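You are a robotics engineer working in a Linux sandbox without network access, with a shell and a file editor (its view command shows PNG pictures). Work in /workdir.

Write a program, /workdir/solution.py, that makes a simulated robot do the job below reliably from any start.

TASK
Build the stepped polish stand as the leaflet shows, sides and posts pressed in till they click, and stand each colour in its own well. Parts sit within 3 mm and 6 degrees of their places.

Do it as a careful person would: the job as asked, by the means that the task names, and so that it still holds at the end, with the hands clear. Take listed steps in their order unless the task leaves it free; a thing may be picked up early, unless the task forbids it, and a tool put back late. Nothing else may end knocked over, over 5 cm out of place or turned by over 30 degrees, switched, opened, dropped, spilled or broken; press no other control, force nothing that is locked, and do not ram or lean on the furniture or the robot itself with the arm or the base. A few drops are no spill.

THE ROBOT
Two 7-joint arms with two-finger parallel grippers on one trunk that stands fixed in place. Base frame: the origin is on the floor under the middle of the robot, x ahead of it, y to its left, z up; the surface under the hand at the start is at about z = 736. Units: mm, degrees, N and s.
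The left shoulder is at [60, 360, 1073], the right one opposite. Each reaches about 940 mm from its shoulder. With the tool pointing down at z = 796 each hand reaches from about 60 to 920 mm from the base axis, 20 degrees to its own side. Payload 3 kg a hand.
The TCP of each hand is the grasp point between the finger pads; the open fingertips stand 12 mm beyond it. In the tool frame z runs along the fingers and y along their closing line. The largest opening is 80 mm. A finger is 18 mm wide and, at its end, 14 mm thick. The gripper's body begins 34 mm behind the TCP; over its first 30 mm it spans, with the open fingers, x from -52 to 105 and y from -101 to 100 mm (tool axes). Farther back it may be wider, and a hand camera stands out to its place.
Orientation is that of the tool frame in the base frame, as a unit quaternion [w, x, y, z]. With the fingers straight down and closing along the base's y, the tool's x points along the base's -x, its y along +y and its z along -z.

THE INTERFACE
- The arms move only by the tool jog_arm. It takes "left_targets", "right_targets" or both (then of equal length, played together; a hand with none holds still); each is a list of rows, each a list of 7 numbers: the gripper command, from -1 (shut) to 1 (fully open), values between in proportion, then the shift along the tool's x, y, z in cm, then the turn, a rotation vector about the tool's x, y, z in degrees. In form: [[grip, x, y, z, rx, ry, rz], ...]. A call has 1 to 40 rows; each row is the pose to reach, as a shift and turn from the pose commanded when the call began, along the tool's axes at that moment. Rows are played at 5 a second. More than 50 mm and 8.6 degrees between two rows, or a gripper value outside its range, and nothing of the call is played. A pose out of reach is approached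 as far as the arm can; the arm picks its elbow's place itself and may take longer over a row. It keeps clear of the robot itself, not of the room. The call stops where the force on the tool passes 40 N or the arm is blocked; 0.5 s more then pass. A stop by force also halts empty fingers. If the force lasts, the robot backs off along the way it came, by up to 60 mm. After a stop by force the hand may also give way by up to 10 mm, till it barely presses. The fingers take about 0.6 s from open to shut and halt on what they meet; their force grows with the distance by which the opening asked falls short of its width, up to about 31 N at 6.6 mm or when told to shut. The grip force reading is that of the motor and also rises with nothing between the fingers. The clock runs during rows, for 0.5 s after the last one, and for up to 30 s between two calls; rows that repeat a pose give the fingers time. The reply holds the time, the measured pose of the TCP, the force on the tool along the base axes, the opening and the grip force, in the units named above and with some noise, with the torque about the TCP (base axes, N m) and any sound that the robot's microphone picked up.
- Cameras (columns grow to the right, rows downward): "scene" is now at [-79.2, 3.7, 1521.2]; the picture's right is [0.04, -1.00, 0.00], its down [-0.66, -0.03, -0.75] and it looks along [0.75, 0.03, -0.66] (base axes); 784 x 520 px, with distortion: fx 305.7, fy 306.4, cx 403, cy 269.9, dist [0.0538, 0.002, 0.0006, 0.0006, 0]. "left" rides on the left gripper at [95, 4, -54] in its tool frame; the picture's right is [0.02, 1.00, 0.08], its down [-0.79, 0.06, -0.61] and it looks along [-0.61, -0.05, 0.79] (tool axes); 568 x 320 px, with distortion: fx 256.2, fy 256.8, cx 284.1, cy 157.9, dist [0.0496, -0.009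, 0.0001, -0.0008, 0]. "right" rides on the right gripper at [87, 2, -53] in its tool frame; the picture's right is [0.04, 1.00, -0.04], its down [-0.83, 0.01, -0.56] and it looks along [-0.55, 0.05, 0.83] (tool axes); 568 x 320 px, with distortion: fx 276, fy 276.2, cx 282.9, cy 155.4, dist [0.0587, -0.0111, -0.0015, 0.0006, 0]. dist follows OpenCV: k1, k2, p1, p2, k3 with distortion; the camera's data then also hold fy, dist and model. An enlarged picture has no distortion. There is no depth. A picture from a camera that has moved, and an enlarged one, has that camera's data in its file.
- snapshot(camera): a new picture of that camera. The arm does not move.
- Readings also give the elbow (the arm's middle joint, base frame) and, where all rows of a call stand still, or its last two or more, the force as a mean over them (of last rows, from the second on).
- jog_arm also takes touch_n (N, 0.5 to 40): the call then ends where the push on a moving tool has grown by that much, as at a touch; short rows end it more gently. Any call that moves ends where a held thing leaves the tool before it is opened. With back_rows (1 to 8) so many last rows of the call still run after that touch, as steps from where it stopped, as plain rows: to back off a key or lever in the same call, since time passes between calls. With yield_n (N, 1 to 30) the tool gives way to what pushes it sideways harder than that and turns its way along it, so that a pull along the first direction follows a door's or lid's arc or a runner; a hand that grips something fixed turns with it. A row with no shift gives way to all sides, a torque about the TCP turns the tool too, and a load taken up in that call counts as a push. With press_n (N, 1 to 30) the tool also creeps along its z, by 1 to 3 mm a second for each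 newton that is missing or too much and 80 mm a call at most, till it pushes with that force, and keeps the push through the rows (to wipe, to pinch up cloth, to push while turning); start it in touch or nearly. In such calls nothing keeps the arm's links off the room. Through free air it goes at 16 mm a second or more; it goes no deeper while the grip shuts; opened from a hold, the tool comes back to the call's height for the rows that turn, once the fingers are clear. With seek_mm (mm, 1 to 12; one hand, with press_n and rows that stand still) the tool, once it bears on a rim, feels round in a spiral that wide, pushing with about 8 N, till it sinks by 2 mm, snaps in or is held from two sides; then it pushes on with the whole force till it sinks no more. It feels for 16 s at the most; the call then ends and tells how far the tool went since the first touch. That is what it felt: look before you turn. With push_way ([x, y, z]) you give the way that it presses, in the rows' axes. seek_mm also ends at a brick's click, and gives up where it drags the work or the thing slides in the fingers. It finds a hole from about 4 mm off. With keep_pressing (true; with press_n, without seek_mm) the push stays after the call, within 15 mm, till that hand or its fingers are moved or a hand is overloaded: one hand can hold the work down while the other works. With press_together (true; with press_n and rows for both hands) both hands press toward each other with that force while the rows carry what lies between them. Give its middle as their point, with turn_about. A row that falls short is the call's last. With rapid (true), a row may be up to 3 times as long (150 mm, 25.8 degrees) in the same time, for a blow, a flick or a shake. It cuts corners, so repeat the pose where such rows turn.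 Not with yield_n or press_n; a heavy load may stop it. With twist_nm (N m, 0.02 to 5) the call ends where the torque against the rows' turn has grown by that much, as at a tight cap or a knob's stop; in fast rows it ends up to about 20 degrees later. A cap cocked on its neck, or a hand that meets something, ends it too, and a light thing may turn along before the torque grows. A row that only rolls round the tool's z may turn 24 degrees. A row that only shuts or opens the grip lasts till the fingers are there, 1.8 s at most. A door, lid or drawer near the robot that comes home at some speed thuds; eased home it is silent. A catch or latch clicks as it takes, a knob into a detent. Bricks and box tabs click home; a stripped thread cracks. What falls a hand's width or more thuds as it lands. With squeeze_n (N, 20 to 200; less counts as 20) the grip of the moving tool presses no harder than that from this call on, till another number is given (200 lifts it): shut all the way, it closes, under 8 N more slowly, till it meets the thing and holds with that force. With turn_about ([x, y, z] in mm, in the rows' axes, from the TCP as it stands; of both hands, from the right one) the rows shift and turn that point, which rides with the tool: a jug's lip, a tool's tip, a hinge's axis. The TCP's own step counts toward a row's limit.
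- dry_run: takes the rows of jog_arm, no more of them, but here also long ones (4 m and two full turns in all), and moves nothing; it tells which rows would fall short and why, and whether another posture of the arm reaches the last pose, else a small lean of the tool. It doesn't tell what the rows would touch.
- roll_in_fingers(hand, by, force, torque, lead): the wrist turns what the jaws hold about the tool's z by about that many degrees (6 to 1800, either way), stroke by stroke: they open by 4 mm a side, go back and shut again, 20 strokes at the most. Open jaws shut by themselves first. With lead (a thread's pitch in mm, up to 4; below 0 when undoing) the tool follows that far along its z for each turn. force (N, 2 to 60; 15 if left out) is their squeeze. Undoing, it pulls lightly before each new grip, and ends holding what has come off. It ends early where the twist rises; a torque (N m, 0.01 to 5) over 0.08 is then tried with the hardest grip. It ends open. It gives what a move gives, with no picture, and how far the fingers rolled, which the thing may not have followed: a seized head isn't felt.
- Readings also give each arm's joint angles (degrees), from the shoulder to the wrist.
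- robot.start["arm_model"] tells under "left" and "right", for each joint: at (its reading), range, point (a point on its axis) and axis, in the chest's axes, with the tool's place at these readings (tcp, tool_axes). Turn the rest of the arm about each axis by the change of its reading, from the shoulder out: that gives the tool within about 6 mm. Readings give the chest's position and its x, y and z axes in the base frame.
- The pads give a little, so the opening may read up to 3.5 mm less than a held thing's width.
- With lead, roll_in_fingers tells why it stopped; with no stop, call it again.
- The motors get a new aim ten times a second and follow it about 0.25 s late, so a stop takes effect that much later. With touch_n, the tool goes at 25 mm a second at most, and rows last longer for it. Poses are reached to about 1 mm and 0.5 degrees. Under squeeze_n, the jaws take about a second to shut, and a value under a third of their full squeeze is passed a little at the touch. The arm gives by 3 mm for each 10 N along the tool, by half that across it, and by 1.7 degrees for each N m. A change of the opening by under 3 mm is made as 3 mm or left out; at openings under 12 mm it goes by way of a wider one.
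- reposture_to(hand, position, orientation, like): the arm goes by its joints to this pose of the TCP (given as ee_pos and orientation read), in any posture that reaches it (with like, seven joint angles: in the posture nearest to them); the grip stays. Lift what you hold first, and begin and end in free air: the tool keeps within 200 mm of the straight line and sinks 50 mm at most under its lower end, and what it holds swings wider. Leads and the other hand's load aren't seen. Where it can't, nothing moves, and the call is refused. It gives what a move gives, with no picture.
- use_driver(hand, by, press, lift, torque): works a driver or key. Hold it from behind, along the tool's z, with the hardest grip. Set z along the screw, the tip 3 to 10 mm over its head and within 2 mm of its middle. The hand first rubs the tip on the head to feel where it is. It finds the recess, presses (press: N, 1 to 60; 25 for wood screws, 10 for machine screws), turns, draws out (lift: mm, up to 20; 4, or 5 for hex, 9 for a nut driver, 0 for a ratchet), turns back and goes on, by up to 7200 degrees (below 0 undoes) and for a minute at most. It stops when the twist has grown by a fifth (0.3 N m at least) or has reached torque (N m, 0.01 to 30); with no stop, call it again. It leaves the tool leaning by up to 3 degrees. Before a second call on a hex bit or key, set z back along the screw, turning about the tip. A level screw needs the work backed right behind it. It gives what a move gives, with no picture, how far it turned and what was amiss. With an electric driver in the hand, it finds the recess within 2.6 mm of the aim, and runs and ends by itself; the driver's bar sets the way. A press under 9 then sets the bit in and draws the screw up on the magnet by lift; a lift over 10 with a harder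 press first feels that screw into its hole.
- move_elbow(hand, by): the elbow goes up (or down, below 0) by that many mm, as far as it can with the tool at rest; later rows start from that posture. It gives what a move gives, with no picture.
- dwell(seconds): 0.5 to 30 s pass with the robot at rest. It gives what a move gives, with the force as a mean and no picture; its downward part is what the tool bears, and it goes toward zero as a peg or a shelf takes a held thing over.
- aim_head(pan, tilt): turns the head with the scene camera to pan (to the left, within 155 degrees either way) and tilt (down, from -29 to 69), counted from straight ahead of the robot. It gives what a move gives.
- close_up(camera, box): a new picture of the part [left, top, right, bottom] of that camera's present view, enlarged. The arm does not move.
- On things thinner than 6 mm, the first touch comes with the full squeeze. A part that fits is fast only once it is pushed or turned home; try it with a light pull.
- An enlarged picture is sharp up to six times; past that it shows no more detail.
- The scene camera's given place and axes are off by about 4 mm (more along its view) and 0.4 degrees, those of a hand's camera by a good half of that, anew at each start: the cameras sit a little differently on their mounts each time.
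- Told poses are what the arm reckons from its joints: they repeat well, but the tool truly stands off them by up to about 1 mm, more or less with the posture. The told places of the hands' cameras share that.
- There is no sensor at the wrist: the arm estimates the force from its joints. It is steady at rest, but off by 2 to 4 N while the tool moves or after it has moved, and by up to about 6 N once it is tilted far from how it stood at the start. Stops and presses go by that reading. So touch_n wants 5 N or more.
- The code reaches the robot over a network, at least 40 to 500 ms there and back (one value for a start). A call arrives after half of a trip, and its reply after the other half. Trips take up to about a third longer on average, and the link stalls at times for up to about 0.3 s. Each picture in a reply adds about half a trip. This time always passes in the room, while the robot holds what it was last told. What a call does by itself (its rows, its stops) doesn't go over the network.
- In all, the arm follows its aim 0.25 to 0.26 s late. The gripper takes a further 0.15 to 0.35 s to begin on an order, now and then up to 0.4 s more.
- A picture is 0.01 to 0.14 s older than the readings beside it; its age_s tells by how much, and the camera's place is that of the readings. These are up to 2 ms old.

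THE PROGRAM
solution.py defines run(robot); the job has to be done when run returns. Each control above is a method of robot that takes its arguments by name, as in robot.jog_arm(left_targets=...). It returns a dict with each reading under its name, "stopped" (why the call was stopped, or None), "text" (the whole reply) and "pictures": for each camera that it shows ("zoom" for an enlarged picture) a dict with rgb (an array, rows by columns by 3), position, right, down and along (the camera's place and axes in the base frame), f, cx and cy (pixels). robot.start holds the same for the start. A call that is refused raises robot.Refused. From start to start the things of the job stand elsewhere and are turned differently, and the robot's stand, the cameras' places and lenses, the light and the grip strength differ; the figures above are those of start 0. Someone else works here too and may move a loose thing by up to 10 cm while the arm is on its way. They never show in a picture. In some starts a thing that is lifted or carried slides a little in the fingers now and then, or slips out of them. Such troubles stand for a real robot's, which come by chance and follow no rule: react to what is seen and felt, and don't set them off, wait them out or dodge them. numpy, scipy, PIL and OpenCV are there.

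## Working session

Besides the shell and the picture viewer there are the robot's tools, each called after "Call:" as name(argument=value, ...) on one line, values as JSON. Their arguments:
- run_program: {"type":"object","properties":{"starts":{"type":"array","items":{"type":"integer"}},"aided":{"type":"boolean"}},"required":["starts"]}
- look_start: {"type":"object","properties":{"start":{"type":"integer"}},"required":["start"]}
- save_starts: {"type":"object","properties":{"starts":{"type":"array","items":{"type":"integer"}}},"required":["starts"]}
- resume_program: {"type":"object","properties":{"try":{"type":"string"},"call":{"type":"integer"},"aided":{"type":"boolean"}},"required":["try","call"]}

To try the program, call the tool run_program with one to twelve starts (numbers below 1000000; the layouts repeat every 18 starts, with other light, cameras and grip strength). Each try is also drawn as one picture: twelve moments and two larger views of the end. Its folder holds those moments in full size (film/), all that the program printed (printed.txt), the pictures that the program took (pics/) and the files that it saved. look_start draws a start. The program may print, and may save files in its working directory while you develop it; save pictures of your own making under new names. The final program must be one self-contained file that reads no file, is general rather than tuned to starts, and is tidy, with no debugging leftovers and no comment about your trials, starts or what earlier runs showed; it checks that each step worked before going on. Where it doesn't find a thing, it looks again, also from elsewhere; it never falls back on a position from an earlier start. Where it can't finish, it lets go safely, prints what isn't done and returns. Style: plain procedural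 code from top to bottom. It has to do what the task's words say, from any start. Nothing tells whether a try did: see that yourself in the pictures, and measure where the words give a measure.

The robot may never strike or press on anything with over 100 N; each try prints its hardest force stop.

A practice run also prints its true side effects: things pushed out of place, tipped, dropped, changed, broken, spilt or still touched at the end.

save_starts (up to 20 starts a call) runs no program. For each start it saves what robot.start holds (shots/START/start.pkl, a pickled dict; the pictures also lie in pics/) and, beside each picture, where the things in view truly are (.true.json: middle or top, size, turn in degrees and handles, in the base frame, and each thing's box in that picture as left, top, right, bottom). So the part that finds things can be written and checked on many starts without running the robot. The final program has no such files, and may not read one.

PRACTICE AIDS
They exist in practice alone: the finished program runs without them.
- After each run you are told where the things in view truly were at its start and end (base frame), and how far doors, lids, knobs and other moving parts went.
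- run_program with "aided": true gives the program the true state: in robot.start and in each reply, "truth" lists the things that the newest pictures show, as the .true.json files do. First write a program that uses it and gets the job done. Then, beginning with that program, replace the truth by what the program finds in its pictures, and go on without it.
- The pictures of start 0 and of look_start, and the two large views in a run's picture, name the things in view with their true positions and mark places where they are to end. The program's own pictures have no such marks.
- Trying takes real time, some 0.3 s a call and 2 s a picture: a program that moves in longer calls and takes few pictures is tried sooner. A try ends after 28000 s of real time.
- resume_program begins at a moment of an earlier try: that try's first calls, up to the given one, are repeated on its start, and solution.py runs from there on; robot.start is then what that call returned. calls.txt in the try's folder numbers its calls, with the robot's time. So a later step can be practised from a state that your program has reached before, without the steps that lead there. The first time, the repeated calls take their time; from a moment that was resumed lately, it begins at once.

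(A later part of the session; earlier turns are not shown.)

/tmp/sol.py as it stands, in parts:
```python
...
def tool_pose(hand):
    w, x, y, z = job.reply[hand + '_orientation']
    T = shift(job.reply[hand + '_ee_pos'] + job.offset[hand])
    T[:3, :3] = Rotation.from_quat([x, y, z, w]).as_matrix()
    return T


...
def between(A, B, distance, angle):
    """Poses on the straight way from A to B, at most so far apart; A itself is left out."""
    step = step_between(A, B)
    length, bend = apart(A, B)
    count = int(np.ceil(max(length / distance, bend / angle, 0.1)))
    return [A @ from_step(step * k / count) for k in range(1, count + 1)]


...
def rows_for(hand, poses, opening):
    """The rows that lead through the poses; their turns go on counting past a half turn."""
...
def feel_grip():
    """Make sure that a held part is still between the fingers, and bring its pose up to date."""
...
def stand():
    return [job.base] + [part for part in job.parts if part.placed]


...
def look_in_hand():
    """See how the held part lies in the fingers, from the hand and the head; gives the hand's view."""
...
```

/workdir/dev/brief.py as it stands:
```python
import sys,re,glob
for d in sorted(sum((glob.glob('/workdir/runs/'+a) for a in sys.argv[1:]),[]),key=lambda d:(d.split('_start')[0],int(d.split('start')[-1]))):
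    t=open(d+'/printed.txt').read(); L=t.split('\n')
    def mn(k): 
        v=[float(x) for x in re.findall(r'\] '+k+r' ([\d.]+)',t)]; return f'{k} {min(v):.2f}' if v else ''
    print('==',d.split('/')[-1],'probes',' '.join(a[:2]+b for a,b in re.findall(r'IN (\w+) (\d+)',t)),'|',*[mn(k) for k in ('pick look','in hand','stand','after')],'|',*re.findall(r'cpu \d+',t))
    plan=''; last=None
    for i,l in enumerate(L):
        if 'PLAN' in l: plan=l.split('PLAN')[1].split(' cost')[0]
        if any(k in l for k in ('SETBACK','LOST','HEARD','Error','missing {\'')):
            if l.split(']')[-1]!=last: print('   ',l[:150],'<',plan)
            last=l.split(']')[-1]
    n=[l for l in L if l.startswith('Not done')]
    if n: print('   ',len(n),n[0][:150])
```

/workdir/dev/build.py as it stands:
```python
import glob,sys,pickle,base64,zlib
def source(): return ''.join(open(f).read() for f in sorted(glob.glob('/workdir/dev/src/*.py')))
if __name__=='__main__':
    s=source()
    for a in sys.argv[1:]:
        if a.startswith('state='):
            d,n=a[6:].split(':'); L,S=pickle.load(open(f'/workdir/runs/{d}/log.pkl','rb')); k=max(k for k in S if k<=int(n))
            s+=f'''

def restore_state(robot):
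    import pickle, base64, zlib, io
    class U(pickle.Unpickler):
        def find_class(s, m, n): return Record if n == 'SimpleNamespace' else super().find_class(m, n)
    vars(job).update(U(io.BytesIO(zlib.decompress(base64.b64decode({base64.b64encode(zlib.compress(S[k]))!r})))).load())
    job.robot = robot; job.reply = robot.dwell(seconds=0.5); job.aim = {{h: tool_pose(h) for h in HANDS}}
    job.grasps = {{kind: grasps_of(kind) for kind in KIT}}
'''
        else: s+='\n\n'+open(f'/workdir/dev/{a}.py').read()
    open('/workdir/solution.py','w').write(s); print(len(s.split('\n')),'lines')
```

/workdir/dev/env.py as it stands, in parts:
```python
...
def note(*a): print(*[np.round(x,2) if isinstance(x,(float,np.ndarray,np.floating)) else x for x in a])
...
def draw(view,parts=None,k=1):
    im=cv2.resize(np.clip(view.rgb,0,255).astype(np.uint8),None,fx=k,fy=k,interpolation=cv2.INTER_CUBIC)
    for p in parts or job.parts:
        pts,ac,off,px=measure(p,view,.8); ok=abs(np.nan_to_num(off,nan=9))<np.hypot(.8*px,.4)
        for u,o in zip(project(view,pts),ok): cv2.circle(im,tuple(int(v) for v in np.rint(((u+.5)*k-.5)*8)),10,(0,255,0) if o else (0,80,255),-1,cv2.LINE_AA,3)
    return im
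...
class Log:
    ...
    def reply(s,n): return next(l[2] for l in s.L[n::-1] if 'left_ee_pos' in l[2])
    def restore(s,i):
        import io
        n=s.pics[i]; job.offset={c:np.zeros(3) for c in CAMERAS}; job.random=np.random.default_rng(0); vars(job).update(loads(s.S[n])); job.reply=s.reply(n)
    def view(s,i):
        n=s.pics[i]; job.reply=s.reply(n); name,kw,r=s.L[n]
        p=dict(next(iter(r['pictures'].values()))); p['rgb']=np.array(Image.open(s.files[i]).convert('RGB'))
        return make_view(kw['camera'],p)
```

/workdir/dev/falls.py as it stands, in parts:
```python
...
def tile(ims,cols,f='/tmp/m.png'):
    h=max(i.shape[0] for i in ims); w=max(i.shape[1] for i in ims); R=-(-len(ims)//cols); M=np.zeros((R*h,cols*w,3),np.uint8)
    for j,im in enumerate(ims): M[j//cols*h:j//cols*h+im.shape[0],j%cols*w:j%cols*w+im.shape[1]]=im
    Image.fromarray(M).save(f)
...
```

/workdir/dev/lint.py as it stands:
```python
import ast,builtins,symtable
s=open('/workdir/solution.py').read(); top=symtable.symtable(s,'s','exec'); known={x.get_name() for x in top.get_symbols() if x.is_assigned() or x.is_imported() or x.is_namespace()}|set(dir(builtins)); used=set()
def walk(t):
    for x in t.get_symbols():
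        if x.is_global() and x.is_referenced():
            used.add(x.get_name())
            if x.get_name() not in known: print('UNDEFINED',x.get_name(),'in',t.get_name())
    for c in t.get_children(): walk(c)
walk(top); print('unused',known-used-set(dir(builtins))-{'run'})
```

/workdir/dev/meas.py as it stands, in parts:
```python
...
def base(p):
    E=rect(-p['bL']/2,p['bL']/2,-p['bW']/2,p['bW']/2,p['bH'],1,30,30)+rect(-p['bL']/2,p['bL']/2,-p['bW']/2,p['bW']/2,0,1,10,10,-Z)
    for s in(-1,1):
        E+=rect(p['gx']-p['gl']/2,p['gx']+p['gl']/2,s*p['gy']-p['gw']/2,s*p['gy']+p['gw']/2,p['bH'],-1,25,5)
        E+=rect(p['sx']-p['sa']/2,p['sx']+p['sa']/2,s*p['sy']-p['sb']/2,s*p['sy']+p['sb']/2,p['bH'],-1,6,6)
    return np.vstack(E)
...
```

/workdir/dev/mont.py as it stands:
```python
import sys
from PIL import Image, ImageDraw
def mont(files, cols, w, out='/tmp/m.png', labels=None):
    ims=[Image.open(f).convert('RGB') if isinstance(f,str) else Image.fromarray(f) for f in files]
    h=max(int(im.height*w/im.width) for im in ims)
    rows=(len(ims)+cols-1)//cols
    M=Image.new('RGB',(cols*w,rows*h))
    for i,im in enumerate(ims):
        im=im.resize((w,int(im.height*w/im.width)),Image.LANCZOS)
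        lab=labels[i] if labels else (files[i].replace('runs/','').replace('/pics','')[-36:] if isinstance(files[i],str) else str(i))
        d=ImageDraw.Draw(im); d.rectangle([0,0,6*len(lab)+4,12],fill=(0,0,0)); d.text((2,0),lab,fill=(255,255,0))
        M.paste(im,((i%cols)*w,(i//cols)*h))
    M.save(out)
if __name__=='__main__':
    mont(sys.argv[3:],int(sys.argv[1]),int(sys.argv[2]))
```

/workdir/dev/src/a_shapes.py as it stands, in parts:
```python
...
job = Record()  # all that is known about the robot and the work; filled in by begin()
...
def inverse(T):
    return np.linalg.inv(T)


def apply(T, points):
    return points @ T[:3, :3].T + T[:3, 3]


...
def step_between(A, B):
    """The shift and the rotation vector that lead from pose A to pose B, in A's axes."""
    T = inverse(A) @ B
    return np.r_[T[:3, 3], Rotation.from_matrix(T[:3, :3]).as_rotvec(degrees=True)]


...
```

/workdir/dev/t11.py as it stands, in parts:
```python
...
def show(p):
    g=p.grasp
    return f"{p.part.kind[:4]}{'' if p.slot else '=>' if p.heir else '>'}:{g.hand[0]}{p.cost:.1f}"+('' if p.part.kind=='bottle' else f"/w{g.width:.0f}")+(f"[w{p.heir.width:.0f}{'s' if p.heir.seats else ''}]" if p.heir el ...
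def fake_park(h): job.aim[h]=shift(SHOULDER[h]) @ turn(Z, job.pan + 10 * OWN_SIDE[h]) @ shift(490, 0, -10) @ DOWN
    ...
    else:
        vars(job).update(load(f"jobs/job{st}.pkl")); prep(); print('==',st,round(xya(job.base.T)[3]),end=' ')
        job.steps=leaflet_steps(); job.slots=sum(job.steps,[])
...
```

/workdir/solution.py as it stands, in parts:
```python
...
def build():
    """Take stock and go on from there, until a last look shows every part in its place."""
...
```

```bash
cd /workdir/dev; sed -i 's/job{st}.pkl")); prep()/job{st}.pkl")); job.mat=job.base.T; prep()/' t11.py; sed -i "s/+('' if p.part.kind=='bottle' else/+('ds'[int(g.T[2,3]>76*job.scale-8)] if p.part.kind=='bottle' else/" t11.py; export OMP_NUM_THREADS=1; (timeout 560 python3 t11.py 20 15 0 1 2 3 4 5 6 7 > /tmp/a.txt 2>&1 &  timeout 560 python3 t11.py 20 8 9 10 11 12 13 14 16 17 > /tmp/b.txt 2>&1; wait); cat /tmp/a.txt /tmp/b.txt | sed 's/bott://g' | cut -c1-330
```

```text
== 15 5 side:r3.3/w9 side>:r2.7/w46 side:l0.6/w9 post:r1.4/w16 post>:r1.4/w16 post:l0.6/w16 sign:l2.5/w5 ledg:l0.8/w43 ledg:l1.7/w17 ledg:l5.0/w43 r3.5d r2.7d l2.5d r1.9d l1.1d l2.1d r1.7d r1.6d r1.3d l2.0d r1.9d r1.1d  38s
== 0 2 side:r2.9/w8 side>:r2.9/w44 side:r1.3/w8 post:r2.8/w15 post:r1.1/w15 sign:l3.3/w5 ledg:l0.9/w41 ledg:l1.8/w17 ledg:l5.1/w41 l1.8d l3.0d r4.7s r4.1d r1.3d r2.5d r1.9d r1.4d r0.9d r2.4d r2.3d r1.2d  35s
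== 1 -12 sign>:r10.8/w5 side:r2.2/w9 side:r3.0/w9 post:r0.7/w15 post:r0.5/w15 sign:r2.1/w5 ledg:l1.4/w43 ledg:l3.1/w17 ledg:l6.9/w17 r4.2d r2.6d r3.2d r3.2d r1.5d r2.0d r2.1d r1.1d r1.0d r2.0d r2.1d r1.4d  34s
== 2 3 side:r3.9/w9 side:r5.0/w9 post:r4.8/w15 post:r2.0/w15 sign:l1.7/w5 ledg:l0.8/w42 ledg:l1.7/w17 ledg:l5.0/w42 r2.4d l2.7d l3.3d r3.1d r1.3d r2.5d r2.4d r1.2d r0.8d r2.3d r2.2d r1.2d  34s
== 3 3 side>:r1.7/w47 side:l0.6/w9 side>:r3.1/w47 side:r1.7/w9 post:r4.1/w16 post:r1.1/w16 sign:l2.6/w5 ledg:l0.8/w44 ledg:l1.7/w17 ledg:l4.6/w17 l3.5d l4.7s r4.3d l2.6d l0.8d l1.9d r1.7d r1.2d r0.8d r1.7d r1.6d r1.0d  37s
== 4 -8 sign>:l5.0/w5 side:r2.7/w8 side>:r2.2/w44 side:r1.3/w8 post:r0.8/w15 post:r0.5/w15 sign:r0.9/w5 ledg:l1.1/w41 ledg:l2.7/w17 ledg:l6.1/w41 l4.5s l2.6d r2.9d l3.6d r1.4d r2.4d r2.3d r1.4d r1.3d r2.2d r2.2d r1.3d  36s
== 5 2 side:r4.9/w9 side:r6.1/w9 post:r4.5/w16 post:r1.1/w16 sign:l2.6/w5 ledg:l0.8/w43 ledg:l1.7/w17 ledg:l5.0/w43 l4.0d r4.5d r2.4d r1.9d r1.1d l2.1d r1.7d r1.4d r0.8d r2.0d r1.9d r1.1d  31s
== 6 -13 sign>:r12.4/w5 side:r3.3/w9 side>:r2.2/w45 side:r1.2/w9 post:r0.8/w15 post:r0.5/w15 sign:r2.1/w5 ledg:l2.1/w42 ledg:l3.9/w17 ledg>:l8.7/w17 ledg:r5.6/w17 l4.3d r2.1d r4.5d r2.4d r1.3d r2.2d r2.0d r1.3d r0.8d r2.2d r2.3d r1.4d  33s
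== 7 12 side:r5.1/w9 side>:l3.9/w45 side:l0.8/w9 post:r4.1/w15 post>:r1.5/w15 post:l0.4/w15 sign:l0.5/w5 ledg:l0.8/w42 ledg:l1.6/w17 ledg:l5.0/w42 l5.1d l4.7d r5.2d l2.8d l2.0d r2.2d r1.7d r1.5d r1.3d r2.3d r1.8d r1.2d  37s
== 8 31 side:l3.4/w8 side:l2.5/w8 post:l1.1/w15 post:l2.9/w15 sign:l0.5/w5 ledg:l0.9/w41 ledg:l1.6/w17 ledg:l5.0/w41 l5.9d l4.3d l5.9s l6.4d l1.3d l2.5d l3.2d l1.8d l1.2d l2.3d l2.3d l1.9d  32s
== 9 -7 sign>:l5.6/w5 side:r2.7/w9 side:r2.9/w9 post:r1.0/w15 post:r0.6/w15 sign:r1.5/w5 ledg:l1.0/w42 ledg:l2.6/w17 ledg:l5.8/w42 r1.8d l3.6d r2.9d r2.5d r0.9d r2.2d r2.3d r1.5d l0.8d r2.1d r2.1d r1.3d  35s
== 10 13 side>:r3.2/w46 side:l1.0/w9 side>:l10.3/w46 side:l1.4/w9 post>:r1.5/w16 post:l0.5/w16 post>:r3.2/w16 post:l0.8/w16 sign:l1.2/w5 ledg:l0.8/w44 ledg:l1.7/w17 ledg:l5.0/w44 l2.3d l2.2d r3.7d r5.8d l1.5d r2.6d r1.9d l2.0d l0.9d r2.0d r1.6d r1.6d  39s
== 11 14 side>:l2.3/w46 side:l0.7/w9 side>:l7.2/w46 side:l1.5/w9 post>:r1.5/w16 post:l0.5/w16 post>:r3.2/w16 post:l0.8/w16 sign:l1.0/w5 ledg:l0.8/w43 ledg:l1.7/w17 ledg:l5.0/w43 l6.1d l2.4d l6.1d r3.0d l2.5d r2.6d r2.1d r2.0d l1.0d r2.0d r1.6d r1.3d  40s
== 12 -8 sign>:l4.9/w5 side:r2.4/w8 side:r3.7/w8 post:r1.6/w15 post:r0.6/w15 sign:r1.8/w5 ledg:l1.0/w41 ledg:l2.6/w17 ledg>:l7.7/w41 ledg:l6.5/w41 r3.0d l4.8s r4.5d r4.9s r1.2d r2.3d r2.3d r1.4d l1.1d r2.3d r2.2d r1.3d  38s
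== 13 -10 sign>:l5.2/w5 side:r2.9/w9 side>:r2.2/w45 side:r1.3/w9 post:r0.9/w15 post:r0.5/w15 sign:r1.0/w5 ledg:l1.9/w42 ledg:l3.0/w17 ledg:l6.9/w17 r1.2d r3.7d r5.1d l4.4d r1.2d r2.1d r2.0d r1.3d r0.8d r2.1d r2.0d r1.3d  35s
== 14 14 side>:l2.1/w45 side:l0.6/w9 side>:l3.7/w45 side:l1.5/w9 post:r3.0/w15 post>:r1.8/w15 post:l0.4/w15 sign:l0.8/w5 ledg:l0.8/w42 ledg:l1.6/w17 ledg:l5.0/w42 l4.2d l3.6d r2.8d r2.5d r1.9d r2.7d r2.2d r1.6d l1.2d l2.2d l2.2d r1.2d  42s
== 16 -2 sign>:l7.2/w5 side:r2.8/w9 side:r3.8/w9 post:r3.9/w16 post:r1.1/w16 sign:r4.2/w5 ledg:l0.9/w43 ledg:l2.1/w17 ledg:l4.7/w17 r2.2d r2.1d r2.4d r3.0d r1.0d l1.8d r2.0d r1.4d r1.2d r1.9d r1.7d r1.1d  28s
== 17 10 side:r4.1/w9 side>:r3.3/w46 side:l0.7/w9 post:r2.2/w16 post>:r1.1/w16 post:l0.4/w16 sign:l0.7/w5 ledg:l0.8/w43 ledg:l1.6/w17 ledg:l5.0/w43 r2.2d l4.3d r4.5d l2.3d r1.4d l2.3d l2.0d r1.6d r1.0d r1.9d r1.8d r1.1d  36s
```

```bash
cd /workdir/dev; cat > drops.py <<'E'
_follow = follow
def follow(hand, legs, opening=None):
    held = job.held
    if held and held.hand == hand and not held.pinch:
        if not hasattr(job, 'rng'):
            job.rng = np.random.default_rng(int(job.base.T[0, 3] * 100)); job.drop_at = DROP_AT(job.rng)
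        if len(stand()) in job.drop_at:
            job.drop_at.remove(len(stand()))
            poses = [job.aim[hand]]
            for leg in legs:
                for T in leg:
                    poses += between(poses[-1], T, 32, 8)
                poses.append(poses[-1])
            k = min(35, int(len(poses) * job.rng.uniform(0.05, 0.85)))
            poses = (poses[1:] + [poses[-1]] * 4)[:k + 4]
            rows = rows_for(hand, poses, 0)
            for row in rows[k:]:
                row[0] = (held.width + 10) / 40 - 1
            job.reply = job.robot.jog_arm(**{hand + '_targets': rows})
            job.aim[hand] = tool_pose(hand) if job.reply['stopped'] else poses[-1]
            note('DROP', held.part.kind, step_between(job.mat, poses[k] @ inverse(held.T))[:3], k, len(poses))
            job.opening[hand] = held.width + 10
            job.reply = job.robot.dwell(seconds=1)
            feel_grip()
    _follow(hand, legs, opening)
E
echo "def DROP_AT(rng): return [int(rng.integers(12, 17)), int(rng.integers(17, 21))]" > exp027.py
cat > t32.py <<'E'
from env import *
import env
G=Log('026_start32'); i=G.pics.index(601); G.restore(i); v=G.view(i); r=job.reply; s=G.view(G.pics.index(604)); job.reply=r
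env.snapshot=lambda c:v; env.close_up=lambda w,p:s
t=time.time()
try: look_in_hand()
except Setback as e: print(e)
print(time.time()-t)
E
OMP_NUM_THREADS=1 python3 t32.py; python3 build.py drops exp027 debug; python3 lint.py; sed -i "s/'SETBACK','LOST','HEARD'/'SETBACK','DROP','UNSEAT','PLAN pass','HEARD'/; s/l\[:150\]/l[:110]/" brief.py
```

```text
in hand 0.41 26.4 0.3 36.44
   slip [-3.37  6.51 -7.91 -1.27 -1.78 -3.24  2.21 -4.11 -5.39] [ 6.13 -0.03 13.19 -0.   -2.24 -0.  ] foot [ -1.19  -0.03 -14.  ]
the bottle has slipped in the fingers
0.7961735725402832
2139 lines
unused set()
```

```bash
cd /workdir/dev; ls ../runs | tail -5; wc -l ../solution.py; grep -c "DROP_AT" ../solution.py; python3 lint.py
```

```text
025_start53
026_start21
026_start22
026_start30
026_start32
2138 ../solution.py
2
unused set()
```

Call:
run_program(starts=[23,26,27,29,31,33,34,35], aided=true)

```text
start 23: the program ran to its end; ended at 932 s after 545 calls; force stops 0; side effects: none; picture: runs/027_start23/film.png
truly, at the start (base frame, mm): header sign middle [799.0, 324.0, 774.0], turned 86.0 degrees; bottle ledge middle [579.0, 306.0, 754.0], turned 101.0 degrees; green tester bottle middle [595.0, -230.0, 785.0], turned -64.0 degrees; beige tester bottle middle [587.0, -173.0, 785.0], turned 88.0 degrees; pink tester bottle middle [649.0, -288.0, 785.0], turned -100.0 degrees; red tester bottle middle [722.0, -218.0, 785.0], turned 62.0 degrees; bottle ledge middle [647.0, 311.0, 754.0], turned 101.0 degrees; blue tester bottle middle [597.0, -294.0, 785.0], turned 74.0 degrees; teal tester bottle middle [654.0, -247.0, 785.0], turned -134.0 degrees; black tester bottle middle [635.0, -179.0, 785.0], turned -149.0 degrees; orange tester bottle middle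 [717.0, -288.0, 785.0], turned 23.0 degrees; bottle ledge middle [745.0, 307.0, 754.0], turned 87.0 degrees; purple tester bottle middle [598.0, -97.0, 785.0], turned -5.0 degrees; white tester bottle middle [649.0, -94.0, 785.0], turned -6.0 degrees; brown tester bottle middle [719.0, -158.0, 785.0], turned -102.0 degrees; yellow tester bottle middle [730.0, -107.0, 785.0], turned 66.0 degrees
truly, at the end (base frame, mm): header sign middle [806.0, 59.0, 945.0], turned 92.0 degrees; bottle ledge middle [720.0, 56.0, 817.0], turned 92.0 degrees; green tester bottle middle [595.0, -230.0, 785.0], turned -64.0 degrees; beige tester bottle middle [587.0, -173.0, 785.0], turned 88.0 degrees; pink tester bottle middle [650.0, -288.0, 785.0], turned -100.0 degrees; red tester bottle middle [723.0, -218.0, 785.0], turned 62.0 degrees; bottle ledge middle [767.0, 58.0, 847.0], turned -87.0 degrees; blue tester bottle middle [597.0, -294.0, 785.0], turned 74.0 degrees; teal tester bottle middle [654.0, -247.0, 785.0], turned -134.0 degrees; black tester bottle middle [635.0, -179.0, 785.0], turned -149.0 degrees; orange tester bottle middle [717.0, -288.0, 785.0], turned 23.0 degrees; bottle ledge middle [674.0, 54.0, 788.0], turned 93.0 degrees; purple tester bottle middle [765.0, 120.0, 881.0], turned 71.0 degrees; white tester bottle middle [767.0, 78.0, 881.0], turned 19.0 degrees; brown tester bottle middle [715.0, 23.0, 835.0], turned 75.0 degrees; yellow tester bottle middle [771.0, -4.0, 881.0], turned -50.0 degrees

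start 26: the program ran to its end; ended at 737 s after 568 calls; force stops 0; side effects: none; picture: runs/027_start26/film.png
truly, at the start (base frame, mm): header sign middle [585.0, 645.0, 768.0], turned 121.0 degrees; bottle ledge middle [417.0, 528.0, 749.0], turned -59.0 degrees; green tester bottle middle [708.0, 253.0, 778.0], turned 165.0 degrees; beige tester bottle middle [772.0, 149.0, 778.0], turned -25.0 degrees; pink tester bottle middle [786.0, 96.0, 778.0], turned 164.0 degrees; red tester bottle middle [658.0, 163.0, 778.0], turned 25.0 degrees; bottle ledge middle [473.0, 571.0, 749.0], turned 118.0 degrees; blue tester bottle middle [699.0, 45.0, 778.0], turned -51.0 degrees; teal tester bottle middle [602.0, 184.0, 778.0], turned -100.0 degrees; black tester bottle middle [662.0, 96.0, 778.0], turned -167.0 degrees; orange tester bottle middle [741.0, 39.0, 778.0], turned 62.0 degrees; bottle ledge middle [523.0, 620.0, 749.0], turned 127.0 degrees; purple tester bottle middle [623.0, 121.0, 778.0], turned 136.0 degrees; white tester bottle middle [702.0, 108.0, 778.0], turned 176.0 degrees; brown tester bottle middle [639.0, 210.0, 778.0], turned 153.0 degrees; yellow tester bottle middle [745.0, 193.0, 778.0], turned 162.0 degrees
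truly, at the end (base frame, mm): header sign middle [699.0, 420.0, 931.0], turned 121.0 degrees; bottle ledge middle [666.0, 401.0, 837.0], turned -59.0 degrees; green tester bottle middle [708.0, 253.0, 778.0], turned 165.0 degrees; beige tester bottle middle [772.0, 149.0, 778.0], turned -25.0 degrees; pink tester bottle middle [786.0, 96.0, 778.0], turned 164.0 degrees; red tester bottle middle [659.0, 163.0, 778.0], turned 25.0 degrees; bottle ledge middle [592.0, 356.0, 781.0], turned 121.0 degrees; blue tester bottle middle [699.0, 45.0, 778.0], turned -51.0 degrees; teal tester bottle middle [602.0, 184.0, 778.0], turned -100.0 degrees; black tester bottle middle [662.0, 96.0, 778.0], turned -167.0 degrees; orange tester bottle middle [741.0, 39.0, 778.0], turned 62.0 degrees; bottle ledge middle [629.0, 379.0, 809.0], turned 121.0 degrees; purple tester bottle middle [636.0, 450.0, 869.0], turned 151.0 degrees; white tester bottle middle [655.0, 417.0, 869.0], turned -145.0 degrees; brown tester bottle middle [639.0, 210.0, 778.0], turned 153.0 degrees; yellow tester bottle middle [745.0, 193.0, 778.0], turned 162.0 degrees

start 27: the program ran to its end; ended at 5818 s after 3254 calls; force stops 1, the hardest at 49 N; side effects: none; picture: runs/027_start27/film.png
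truly, at the start (base frame, mm): header sign middle [853.0, 164.0, 780.0], turned 83.0 degrees; bottle ledge middle [621.0, 203.0, 761.0], turned 82.0 degrees; black tester bottle middle [599.0, -441.0, 791.0], turned -31.0 degrees; beige tester bottle middle [621.0, -376.0, 791.0], turned -20.0 degrees; pink tester bottle middle [581.0, -282.0, 791.0], turned 78.0 degrees; red tester bottle middle [647.0, -442.0, 791.0], turned -87.0 degrees; bottle ledge middle [688.0, 177.0, 761.0], turned 73.0 degrees; teal tester bottle middle [556.0, -225.0, 791.0], turned -125.0 degrees; yellow tester bottle middle [693.0, -233.0, 791.0], turned 66.0 degrees; blue tester bottle middle [633.0, -295.0, 791.0], turned -99.0 degrees; purple tester bottle middle [621.0, -251.0, 791.0], turned -129.0 degrees; bottle ledge middle [792.0, 175.0, 761.0], turned 85.0 degrees; green tester bottle middle [673.0, -277.0, 791.0], turned 76.0 degrees; white tester bottle middle [660.0, -358.0, 791.0], turned -125.0 degrees; brown tester bottle middle [567.0, -406.0, 791.0], turned -175.0 degrees; orange tester bottle middle [566.0, -343.0, 791.0], turned 109.0 degrees
truly, at the end (base frame, mm): header sign middle [802.0, -91.0, 948.0], turned 83.0 degrees; bottle ledge middle [674.0, -75.0, 794.0], turned 83.0 degrees; black tester bottle middle [626.0, 85.0, 791.0], turned 165.0 degrees; beige tester bottle middle [688.0, 153.0, 769.0], turned 79.0 degrees; pink tester bottle middle [634.0, -71.0, 791.0], turned 116.0 degrees; red tester bottle middle [648.0, -442.0, 791.0], turned -87.0 degrees; bottle ledge middle [763.0, -86.0, 851.0], turned 83.0 degrees; teal tester bottle middle [726.0, -20.0, 856.0], turned -80.0 degrees; yellow tester bottle middle [721.0, -60.0, 856.0], turned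 -25.0 degrees; blue tester bottle middle [716.0, -100.0, 856.0], turned 128.0 degrees; purple tester bottle middle [670.0, -236.0, 769.0], turned -4.0 degrees; bottle ledge middle [718.0, -80.0, 823.0], turned 83.0 degrees; green tester bottle middle [771.0, -26.0, 885.0], turned -45.0 degrees; white tester bottle middle [766.0, -66.0, 885.0], turned 77.0 degrees; brown tester bottle middle [760.0, -105.0, 885.0], turned 143.0 degrees; orange tester bottle middle [756.0, -145.0, 885.0], turned 39.0 degrees

start 29: the program ran to its end; ended at 1713 s after 976 calls; force stops 0; side effects: none; picture: runs/027_start29/film.png
truly, at the start (base frame, mm): header sign middle [778.0, 471.0, 770.0], turned 104.0 degrees; bottle ledge middle [554.0, 399.0, 751.0], turned 94.0 degrees; green tester bottle middle [703.0, -37.0, 781.0], turned 175.0 degrees; beige tester bottle middle [697.0, -209.0, 781.0], turned -10.0 degrees; pink tester bottle middle [800.0, -84.0, 781.0], turned -80.0 degrees; red tester bottle middle [665.0, -85.0, 781.0], turned -24.0 degrees; bottle ledge middle [624.0, 428.0, 751.0], turned 99.0 degrees; blue tester bottle middle [729.0, -138.0, 781.0], turned -15.0 degrees; teal tester bottle middle [771.0, 1.0, 781.0], turned 35.0 degrees; black tester bottle middle [791.0, -166.0, 781.0], turned 153.0 degrees; orange tester bottle middle [657.0, 3.0, 781.0], turned -40.0 degrees; bottle ledge middle [703.0, 439.0, 751.0], turned 91.0 degrees; purple tester bottle middle [692.0, -120.0, 781.0], turned -19.0 degrees; white tester bottle middle [739.0, -198.0, 781.0], turned 175.0 degrees; brown tester bottle middle [715.0, 28.0, 781.0], turned 1.0 degrees; yellow tester bottle middle [775.0, -42.0, 781.0], turned -171.0 degrees
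truly, at the end (base frame, mm): header sign middle [820.0, 207.0, 944.0], turned 104.0 degrees; bottle ledge middle [780.0, 198.0, 844.0], turned -76.0 degrees; green tester bottle middle [676.0, 237.0, 819.0], turned -110.0 degrees; beige tester bottle middle [686.0, 195.0, 819.0], turned -61.0 degrees; pink tester bottle middle [696.0, 156.0, 819.0], turned -80.0 degrees; red tester bottle middle [603.0, 94.0, 758.0], turned 17.0 degrees; bottle ledge middle [735.0, 186.0, 814.0], turned 104.0 degrees; blue tester bottle middle [721.0, 247.0, 849.0], turned 2.0 degrees; teal tester bottle middle [731.0, 206.0, 849.0], turned 26.0 degrees; black tester bottle middle [740.0, 166.0, 849.0], turned 134.0 degrees; orange tester bottle middle [750.0, 125.0, 849.0], turned 90.0 degrees; bottle ledge middle [690.0, 175.0, 784.0], turned 104.0 degrees; purple tester bottle middle [766.0, 258.0, 878.0], turned 7.0 degrees; white tester bottle middle [776.0, 218.0, 878.0], turned -126.0 degrees; brown tester bottle middle [786.0, 178.0, 878.0], turned 45.0 degrees; yellow tester bottle middle [796.0, 138.0, 878.0], turned -97.0 degrees

start 31: the program ran to its end; ended at 2255 s after 984 calls; force stops 0; side effects: polish red bottle broken; picture: runs/027_start31/film.png
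truly, at the start (base frame, mm): header sign middle [850.0, 135.0, 774.0], turned 86.0 degrees; bottle ledge middle [649.0, 149.0, 755.0], turned 77.0 degrees; black tester bottle middle [673.0, -321.0, 785.0], turned 125.0 degrees; beige tester bottle middle [644.0, -392.0, 785.0], turned 28.0 degrees; pink tester bottle middle [613.0, -244.0, 785.0], turned 109.0 degrees; red tester bottle middle [567.0, -239.0, 785.0], turned 58.0 degrees; bottle ledge middle [715.0, 142.0, 755.0], turned 81.0 degrees; white tester bottle middle [660.0, -258.0, 785.0], turned 69.0 degrees; orange tester bottle middle [597.0, -374.0, 785.0], turned 81.0 degrees; blue tester bottle middle [559.0, -330.0, 785.0], turned -126.0 degrees; teal tester bottle middle [522.0, -386.0, 785.0], turned -35.0 degrees; bottle ledge middle [778.0, 132.0, 755.0], turned 77.0 degrees; green tester bottle middle [586.0, -435.0, 785.0], turned -123.0 degrees; purple tester bottle middle [513.0, -426.0, 785.0], turned 89.0 degrees; brown tester bottle middle [620.0, -313.0, 785.0], turned 25.0 degrees; yellow tester bottle middle [647.0, -474.0, 785.0], turned 123.0 degrees
truly, at the end (base frame, mm): header sign middle [800.0, -127.0, 943.0], turned 80.0 degrees; bottle ledge middle [672.0, -104.0, 788.0], turned 80.0 degrees; black tester bottle middle [682.0, -45.0, 822.0], turned 80.0 degrees; beige tester bottle middle [676.0, -84.0, 822.0], turned 62.0 degrees; pink tester bottle middle [669.0, -124.0, 822.0], turned 141.0 degrees; red tester bottle middle [22811.0, 6725.0, -59965.0], turned -121.0 degrees; bottle ledge middle [716.0, -112.0, 817.0], turned 80.0 degrees; white tester bottle middle [727.0, -52.0, 851.0], turned -10.0 degrees; orange tester bottle middle [720.0, -92.0, 851.0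], turned -119.0 degrees; blue tester bottle middle [713.0, -132.0, 851.0], turned 160.0 degrees; teal tester bottle middle [706.0, -172.0, 851.0], turned -123.0 degrees; bottle ledge middle [760.0, -120.0, 846.0], turned 80.0 degrees; green tester bottle middle [771.0, -60.0, 880.0], turned 120.0 degrees; purple tester bottle middle [765.0, -100.0, 880.0], turned 16.0 degrees; brown tester bottle middle [756.0, -141.0, 880.0], turned -110.0 degrees; yellow tester bottle middle [750.0, -180.0, 880.0], turned 66.0 degrees

start 33: the program ran to its end; ended at 1719 s after 855 calls; force stops 1, the hardest at 40 N; side effects: none; picture: runs/027_start33/film.png
truly, at the start (base frame, mm): header sign middle [796.0, 332.0, 765.0], turned 91.0 degrees; bottle ledge middle [588.0, 326.0, 746.0], turned -68.0 degrees; black tester bottle middle [732.0, -85.0, 776.0], turned -31.0 degrees; beige tester bottle middle [709.0, -282.0, 776.0], turned 118.0 degrees; pink tester bottle middle [630.0, -119.0, 776.0], turned 151.0 degrees; red tester bottle middle [617.0, -215.0, 776.0], turned -131.0 degrees; bottle ledge middle [653.0, 334.0, 746.0], turned -71.0 degrees; white tester bottle middle [752.0, -138.0, 776.0], turned -162.0 degrees; orange tester bottle middle [637.0, -165.0, 776.0], turned 44.0 degrees; blue tester bottle middle [682.0, -210.0, 776.0], turned 68.0 degrees; teal tester bottle middle [695.0, -156.0, 776.0], turned 29.0 degrees; bottle ledge middle [732.0, 327.0, 746.0], turned -75.0 degrees; green tester bottle middle [667.0, -96.0, 776.0], turned 155.0 degrees; purple tester bottle middle [738.0, -219.0, 776.0], turned -31.0 degrees; brown tester bottle middle [752.0, -266.0, 776.0], turned 41.0 degrees; yellow tester bottle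 middle [624.0, -297.0, 776.0], turned -26.0 degrees
truly, at the end (base frame, mm): header sign middle [821.0, 77.0, 936.0], turned 95.0 degrees; bottle ledge middle [736.0, 70.0, 808.0], turned -85.0 degrees; black tester bottle middle [685.0, 126.0, 813.0], turned -68.0 degrees; beige tester bottle middle [688.0, 86.0, 813.0], turned 77.0 degrees; pink tester bottle middle [692.0, 44.0, 813.0], turned 138.0 degrees; red tester bottle middle [695.0, 3.0, 813.0], turned -166.0 degrees; bottle ledge middle [781.0, 73.0, 838.0], turned -85.0 degrees; white tester bottle middle [730.0, 131.0, 842.0], turned 107.0 degrees; orange tester bottle middle [734.0, 89.0, 842.0], turned 92.0 degrees; blue tester bottle middle [737.0, 49.0, 842.0], turned -43.0 degrees; teal tester bottle middle [741.0, 9.0, 842.0], turned -107.0 degrees; bottle ledge middle [690.0, 65.0, 779.0], turned -85.0 degrees; green tester bottle middle [776.0, 133.0, 872.0], turned 158.0 degrees; purple tester bottle middle [780.0, 93.0, 872.0], turned -147.0 degrees; brown tester bottle middle [784.0, 52.0, 872.0], turned 87.0 degrees; yellow tester bottle middle [787.0, 12.0, 872.0], turned -83.0 degrees

start 34: the program ran to its end; ended at 1687 s after 790 calls; force stops 0; side effects: none; picture: runs/027_start34/film.png
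truly, at the start (base frame, mm): header sign middle [857.0, 264.0, 774.0], turned 88.0 degrees; bottle ledge middle [648.0, 258.0, 754.0], turned 92.0 degrees; purple tester bottle middle [710.0, -213.0, 785.0], turned -14.0 degrees; beige tester bottle middle [649.0, -176.0, 785.0], turned -159.0 degrees; pink tester bottle middle [722.0, -309.0, 785.0], turned 114.0 degrees; red tester bottle middle [732.0, -147.0, 785.0], turned -161.0 degrees; bottle ledge middle [719.0, 259.0, 754.0], turned 89.0 degrees; black tester bottle middle [600.0, -202.0, 785.0], turned 74.0 degrees; orange tester bottle middle [588.0, -272.0, 785.0], turned -51.0 degrees; blue tester bottle middle [715.0, -368.0, 785.0], turned 129.0 degrees; green tester bottle middle [603.0, -363.0, 785.0], turned -7.0 degrees; bottle ledge middle [780.0, 267.0, 754.0], turned 88.0 degrees; white tester bottle middle [592.0, -148.0, 785.0], turned -91.0 degrees; yellow tester bottle middle [640.0, -340.0, 785.0], turned 173.0 degrees; brown tester bottle middle [649.0, -233.0, 785.0], turned 25.0 degrees; teal tester bottle middle [643.0, -295.0, 785.0], turned 140.0 degrees
truly, at the end (base frame, mm): header sign middle [825.0, -1.0, 946.0], turned 88.0 degrees; bottle ledge middle [693.0, 3.0, 788.0], turned 88.0 degrees; purple tester bottle middle [696.0, 65.0, 822.0], turned -80.0 degrees; beige tester bottle middle [694.0, 24.0, 822.0], turned -175.0 degrees; pink tester bottle middle [693.0, -17.0, 822.0], turned 120.0 degrees; red tester bottle middle [690.0, -58.0, 822.0], turned -102.0 degrees; bottle ledge middle [739.0, 2.0, 817.0], turned 88.0 degrees; black tester bottle middle [742.0, 64.0, 852.0], turned -1.0 degrees; orange tester bottle middle [741.0, 23.0, 852.0], turned 173.0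 degrees; blue tester bottle middle [739.0, -18.0, 852.0], turned 57.0 degrees; green tester bottle middle [737.0, -59.0, 852.0], turned -50.0 degrees; bottle ledge middle [785.0, 0.0, 847.0], turned 88.0 degrees; white tester bottle middle [788.0, 61.0, 881.0], turned 9.0 degrees; yellow tester bottle middle [786.0, 20.0, 881.0], turned 66.0 degrees; brown tester bottle middle [785.0, -20.0, 881.0], turned -140.0 degrees; teal tester bottle middle [783.0, -61.0, 881.0], turned 35.0 degrees

start 35: the program ran to its end; ended at 1041 s after 753 calls; force stops 0; side effects: none; picture: runs/027_start35/film.png
truly, at the start (base frame, mm): header sign middle [764.0, 414.0, 774.0], turned 100.0 degrees; bottle ledge middle [521.0, 388.0, 754.0], turned 101.0 degrees; green tester bottle middle [755.0, -234.0, 784.0], turned -97.0 degrees; beige tester bottle middle [686.0, -93.0, 784.0], turned -118.0 degrees; pink tester bottle middle [754.0, -134.0, 784.0], turned 91.0 degrees; red tester bottle middle [607.0, -124.0, 784.0], turned -149.0 degrees; bottle ledge middle [607.0, 383.0, 754.0], turned 103.0 degrees; blue tester bottle middle [656.0, -53.0, 784.0], turned 163.0 degrees; teal tester bottle middle [633.0, -161.0, 784.0], turned 178.0 degrees; black tester bottle middle [625.0, -245.0, 784.0], turned -115.0 degrees; orange tester bottle middle [733.0, -94.0, 784.0], turned 74.0 degrees; bottle ledge middle [696.0, 396.0, 754.0], turned 108.0 degrees; purple tester bottle middle [686.0, -208.0, 784.0], turned -117.0 degrees; white tester bottle middle [613.0, -68.0, 784.0], turned 82.0 degrees; brown tester bottle middle [674.0, -164.0, 784.0], turned -108.0 degrees; yellow tester bottle middle [736.0, -51.0, 784.0], turned -78.0 degrees
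truly, at the end (base frame, mm): header sign middle [572.0, 112.0, 774.0], turned 100.0 degrees; bottle ledge middle [522.0, 388.0, 754.0], turned 101.0 degrees; green tester bottle middle [755.0, -234.0, 784.0], turned -97.0 degrees; beige tester bottle middle [686.0, -93.0, 784.0], turned -118.0 degrees; pink tester bottle middle [754.0, -134.0, 784.0], turned 91.0 degrees; red tester bottle middle [607.0, -124.0, 784.0], turned -149.0 degrees; bottle ledge middle [607.0, 383.0, 754.0], turned 103.0 degrees; blue tester bottle middle [656.0, -53.0, 784.0], turned 163.0 degrees; teal tester bottle middle [633.0, -161.0, 784.0], turned 178.0 degrees; black tester bottle middle [625.0, -245.0, 784.0], turned -115.0 degrees; orange tester bottle middle [733.0, -94.0, 784.0], turned 74.0 degrees; bottle ledge middle [697.0, 396.0, 754.0], turned 108.0 degrees; purple tester bottle middle [686.0, -208.0, 784.0], turned -117.0 degrees; white tester bottle middle [614.0, -68.0, 784.0], turned 82.0 degrees; brown tester bottle middle [674.0, -164.0, 784.0], turned -108.0 degrees; yellow tester bottle middle [736.0, -51.0, 784.0], turned -78.0 degrees
```

```bash
cd /workdir/dev
python3 brief.py '027_start26' '027_start35' | cut -c1-170 | head -40;  python3 brief.py '027*' | grep ==
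```

```text
== 027_start26 probes si0 si0 po0 po0 si0 le0 le0 le0 bo0 bo0 | pick look 0.03 in hand 0.52 stand 0.84 after 0.66 | cpu 357
    [65 162s] SETBACK the side has slipped in the fingers <  right side left
    [216 389s] SETBACK the ledge does not lie as expected <  top ledge left
    [557 722s] SETBACK the left arm fell short <  bottle 2 of the top ledge left
    10 Not done: the bottle 3 of the top ledge
== 027_start35 probes si0 si0 po0 po0 | pick look 0.68 in hand 0.23 stand 0.84 after 0.66 | cpu 188
    [193 370s] SETBACK the sign has slipped in the fingers <  sign left
    [310 507s] SETBACK the sign does not go in <  sign left
    [473 702s] SETBACK the sign has slipped in the fingers <  sign left
    [596 843s] SETBACK the sign does not go in <  sign left
    [621 881s] SETBACK the sign has slipped in the fingers <  sign left
    [740 1021s] SETBACK the sign does not go in <  sign left
    16 Not done: the sign
== 027_start23 probes si0 si0 po0 po3 si0 le0 le0 le0 bo0 bo0 bo0 | pick look 0.77 in hand 0.10 stand 0.82 after 0.75 | cpu 299
== 027_start26 probes si0 si0 po0 po0 si0 le0 le0 le0 bo0 bo0 | pick look 0.03 in hand 0.52 stand 0.84 after 0.66 | cpu 357
== 027_start27 probes si0 si0 po0 po0 si0 le0 le0 le0 bo0 bo0 bo0 bo0 bo0 bo0 bo0 | pick look 0.61 in hand 0.17 stand 0.88 after 0.78 | cpu 2397
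== 027_start29 probes si0 si0 po0 po0 si0 le0 le0 le0 bo0 bo0 bo0 bo0 bo0 bo0 bo0 bo0 bo0 bo0 bo0 | pick look 0.76 in hand 0.59 stand 0.85 after 0.77 | cpu 349
== 027_start31 probes si0 si0 po0 po2 si0 le0 le0 le0 bo0 bo0 bo0 bo0 bo0 bo0 bo0 bo0 bo0 bo0 bo0 | pick look 0.71 in hand 0.78 stand 0.84 after 0.77 | cpu 1465
== 027_start33 probes si0 si0 po0 po0 po0 si0 le0 le0 le0 bo0 bo0 bo0 bo0 bo0 bo0 bo0 bo0 bo0 bo0 bo0 bo0 | pick look 0.50 in hand 0.54 stand 0.82 after 0.65 | cpu 428
== 027_start34 probes si0 si0 po0 po0 si0 le0 le0 le0 bo0 bo0 bo0 bo0 bo0 bo0 bo0 bo0 bo0 bo0 bo0 bo0 | pick look 0.67 in hand 0.38 stand 0.85 after 0.75 | cpu 426
== 027_start35 probes si0 si0 po0 po0 | pick look 0.68 in hand 0.23 stand 0.84 after 0.66 | cpu 188
```

```bash
cd /workdir/dev; sed -n '/^\[17[0-9] /,/^\[22[0-9] /p' ../runs/027_start35/printed.txt | grep -v -E "steer" | cut -c1-190 | head -30; grep -E "probe|PLAN" ../runs/027_start35/printed.txt | sed -n '12,34p' | cut -c1-100; python3 - <<'E'
from falls import *
ims=[]
G=Log('027_start35')
P=[n for n in G.pics if 185<n<315]; print(P)
for n in P[:7]+P[7:8]:
    i=G.pics.index(n); G.restore(i); v=G.view(i); im=draw(v,None,1 if v.camera!='scene' else .72); cv2.putText(im,str(n),(5,20),0,.7,(255,255,0),2); ims.append(im)
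    if job.held:
        T=tool_pose(job.held.hand); c=apply(T@inverse(job.held.T),27*job.scale*Z)
        for t in G.L[n][2]['truth']:
            if 'sign' in t['name']: print(n,(t['centre']-c)@T[:3,:3],t['tilt'])
tile([ims[i] for i in (0,1,2,5,6,7)],3)
E
```

```text
[171 339s] lower 5.5 lag 0.2 [0.0, -0.6, -0.9] []
[172 340s] lower 3.5 lag -0.6 [-0.9, -1.4, -1.2] []
[172 340s] probe 0 [0.43 0.48 4.27 0.24 0.03 0.08]
[172 340s] IN post 0
[173 342s] lower 6.77 lag 3.57 [-1.3, -0.5, 2.6] []
[174 343s] lower -2.97 lag -2.87 [-0.4, -0.3, -1.6] []
[175 344s] press [-1.   0.6  8.2] False
[176 345s] press [-1.5  0.6 13.9] True
[180 350s] stand 0.86 [-0.12  0.04  0.2  -0.01] [-1.08  0.03  0.53  0.03] [-0.03 -0.17 -0.03] 98.06
[180 350s] after 0.66 [-0.12  0.07  0.09  0.02  0.1  -0.03] left left post
[181 350s] PLAN sign left cost 0.67 at [ 0.   0.  35.3] tilt -5.0 w 4.9 None
[183 356s] pick look 0.9 [ 0.34 -1.48  0.01  0.    0.    0.17]
[189 363s] gap 4.8 4.9 slack [-0.21 -0.    0.53  0.    0.05  0.  ] [-0.4, -0.4, -0.8]
[193 370s] in hand 0.89 2.98 0.31 88.89
[193 370s]    slip [  2.38 -24.02 -24.43  14.57  22.21 -22.81 -23.16  -5.9 ] [-11.27   0.23  -0.13  -0.04   0.01   0.05] foot [  0.26 -11.21   1.1 ]
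[193 370s] SETBACK the sign has slipped in the fingers
[197 376s] stand from head 0.86 [-0.57 -0.12  0.    0.    0.    0.01]
[198 376s] PLAN sign left cost 0.38 at [-0.24 10.96 33.7 ] tilt -4.96 w 4.9 None
[201 382s] in hand 0.9 2.21 0.47 89.19
[201 382s]    slip [ 21.19  35.32 -27.53 -16.03  19.28  14.46 -25.64  15.44 -22.24] [12.34  0.14 -0.71 -0.04  0.07  0.03] foot [ 0.14 12.4  -0.38]
[201 382s] SETBACK the sign has slipped in the fingers
[205 388s] stand from head 0.87 [-0.02  0.02  0.   -0.   -0.   -0.  ]
[206 388s] PLAN sign left cost 0.43 at [-0.36 -1.4  34.08] tilt -5.03 w 4.9 None
[209 395s] in hand 0.94 2.9 0.98 82.82
[209 395s]    slip [ 45.95 -20.36 -26.6  -25.61  22.18 -20.86  24.72 -23.21] [-0.   -0.05 -0.01 -0.01  0.   -0.03] foot [-0.05  0.    0.01]
[209 395s] stand 0.87 [ 0.76 -0.16 -0.12 -0.01] [-1.   -0.24  0.51  0.05] [-0.04 -0.16 -0.03] 98.05
[212 400s] lower 5.5 lag 4.4 [-3.8, -1.0, 5.3] []
[212 400s] probe 0 [ 0.32 -0.32 16.96  0.4  -0.1   0.16]
[213 402s] lower -9.28 lag -4.68 [-1.1, -0.6, -2.4] []
[215 404s] lower 5.5 lag 3.1 [-1.1, -0.4, 2.9] []
[198 376s] PLAN sign left cost 0.38 at [-0.24 10.96 33.7 ] tilt -4.96 w 4.9 None
[206 388s] PLAN sign left cost 0.43 at [-0.36 -1.4  34.08] tilt -5.03 w 4.9 None
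[212 400s] probe 0 [ 0.32 -0.32 16.96  0.4  -0.1   0.16]
[215 404s] probe 1 [-0.25  0.14 16.86  0.31 -0.18  0.01]
[219 409s] probe 2 [ 0.45 -0.48 16.86  0.31 -0.18  0.01]
[223 413s] probe 3 [ 1.09 -0.39 16.96  0.31 -0.19 -0.16]
[229 419s] probe 4 [-1.05 -0.68 16.76  0.22 -0.25  0.01]
[235 427s] probe 5 [ 1.66 -0.33 16.86  0.22 -0.26 -0.24]
[238 431s] probe 6 [-0.43  0.28 16.66  0.31 -0.18  0.01]
[244 437s] probe 7 [-0.34  0.26 16.66  0.47 -0.19  0.01]
[248 442s] probe 8 [ 3.06 -0.04 17.44 -0.43 -0.21 -0.15]
[254 448s] probe 9 [-1.47 -1.   17.54 -0.43 -0.21 -0.15]
[259 454s] probe 10 [ 1.34 -0.12 16.76  0.15 -0.17 -0.16]
[265 460s] probe 11 [ 1.55  0.45 16.76  0.15 -0.18 -0.24]
[271 466s] probe 12 [-1.94 -0.81 17.44 -0.43 -0.21 -0.15]
[275 470s] probe 13 [ 3.57 -0.64 17.34 -0.43 -0.21 -0.15]
[281 477s] probe 14 [-1.61 -0.92 17.24 -0.35 -0.29 -0.15]
[287 483s] probe 15 [ 0.26  0.16 16.56  0.31 -0.18  0.01]
[293 489s] probe 16 [ 2.84 -0.72 17.44 -0.43 -0.21 -0.15]
[297 494s] probe 17 [-2.92  0.67 17.35 -0.26 -0.22 -0.15]
[303 500s] probe 18 [ 3.59 -0.44 17.45 -0.26 -0.22 -0.15]
[309 506s] probe 19 [-0.69  0.52 16.76  0.31 -0.18  0.01]
[316 513s] PLAN stage sign left cost 0.84 at [-0.31 -1.4  34.07] tilt -5.03 w 4.9 None
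[192, 193, 195, 196, 197, 200, 201, 203, 204, 205, 208, 209, 313, 314]
192 [ 1.54  0.15 -0.79] 0
193 [ 1.54  0.15 -0.79] 0
195 [12.71 -0.26 -0.67] 5
196 [12.71 -0.25  0.33] 5
197 [11.76 -0.58 -0.67] 5
200 [12.54 -0.54 -0.54] 0
201 [12.54 -0.54 -0.54] 0
203 [ 0.07 -0.5   0.92] 5
```

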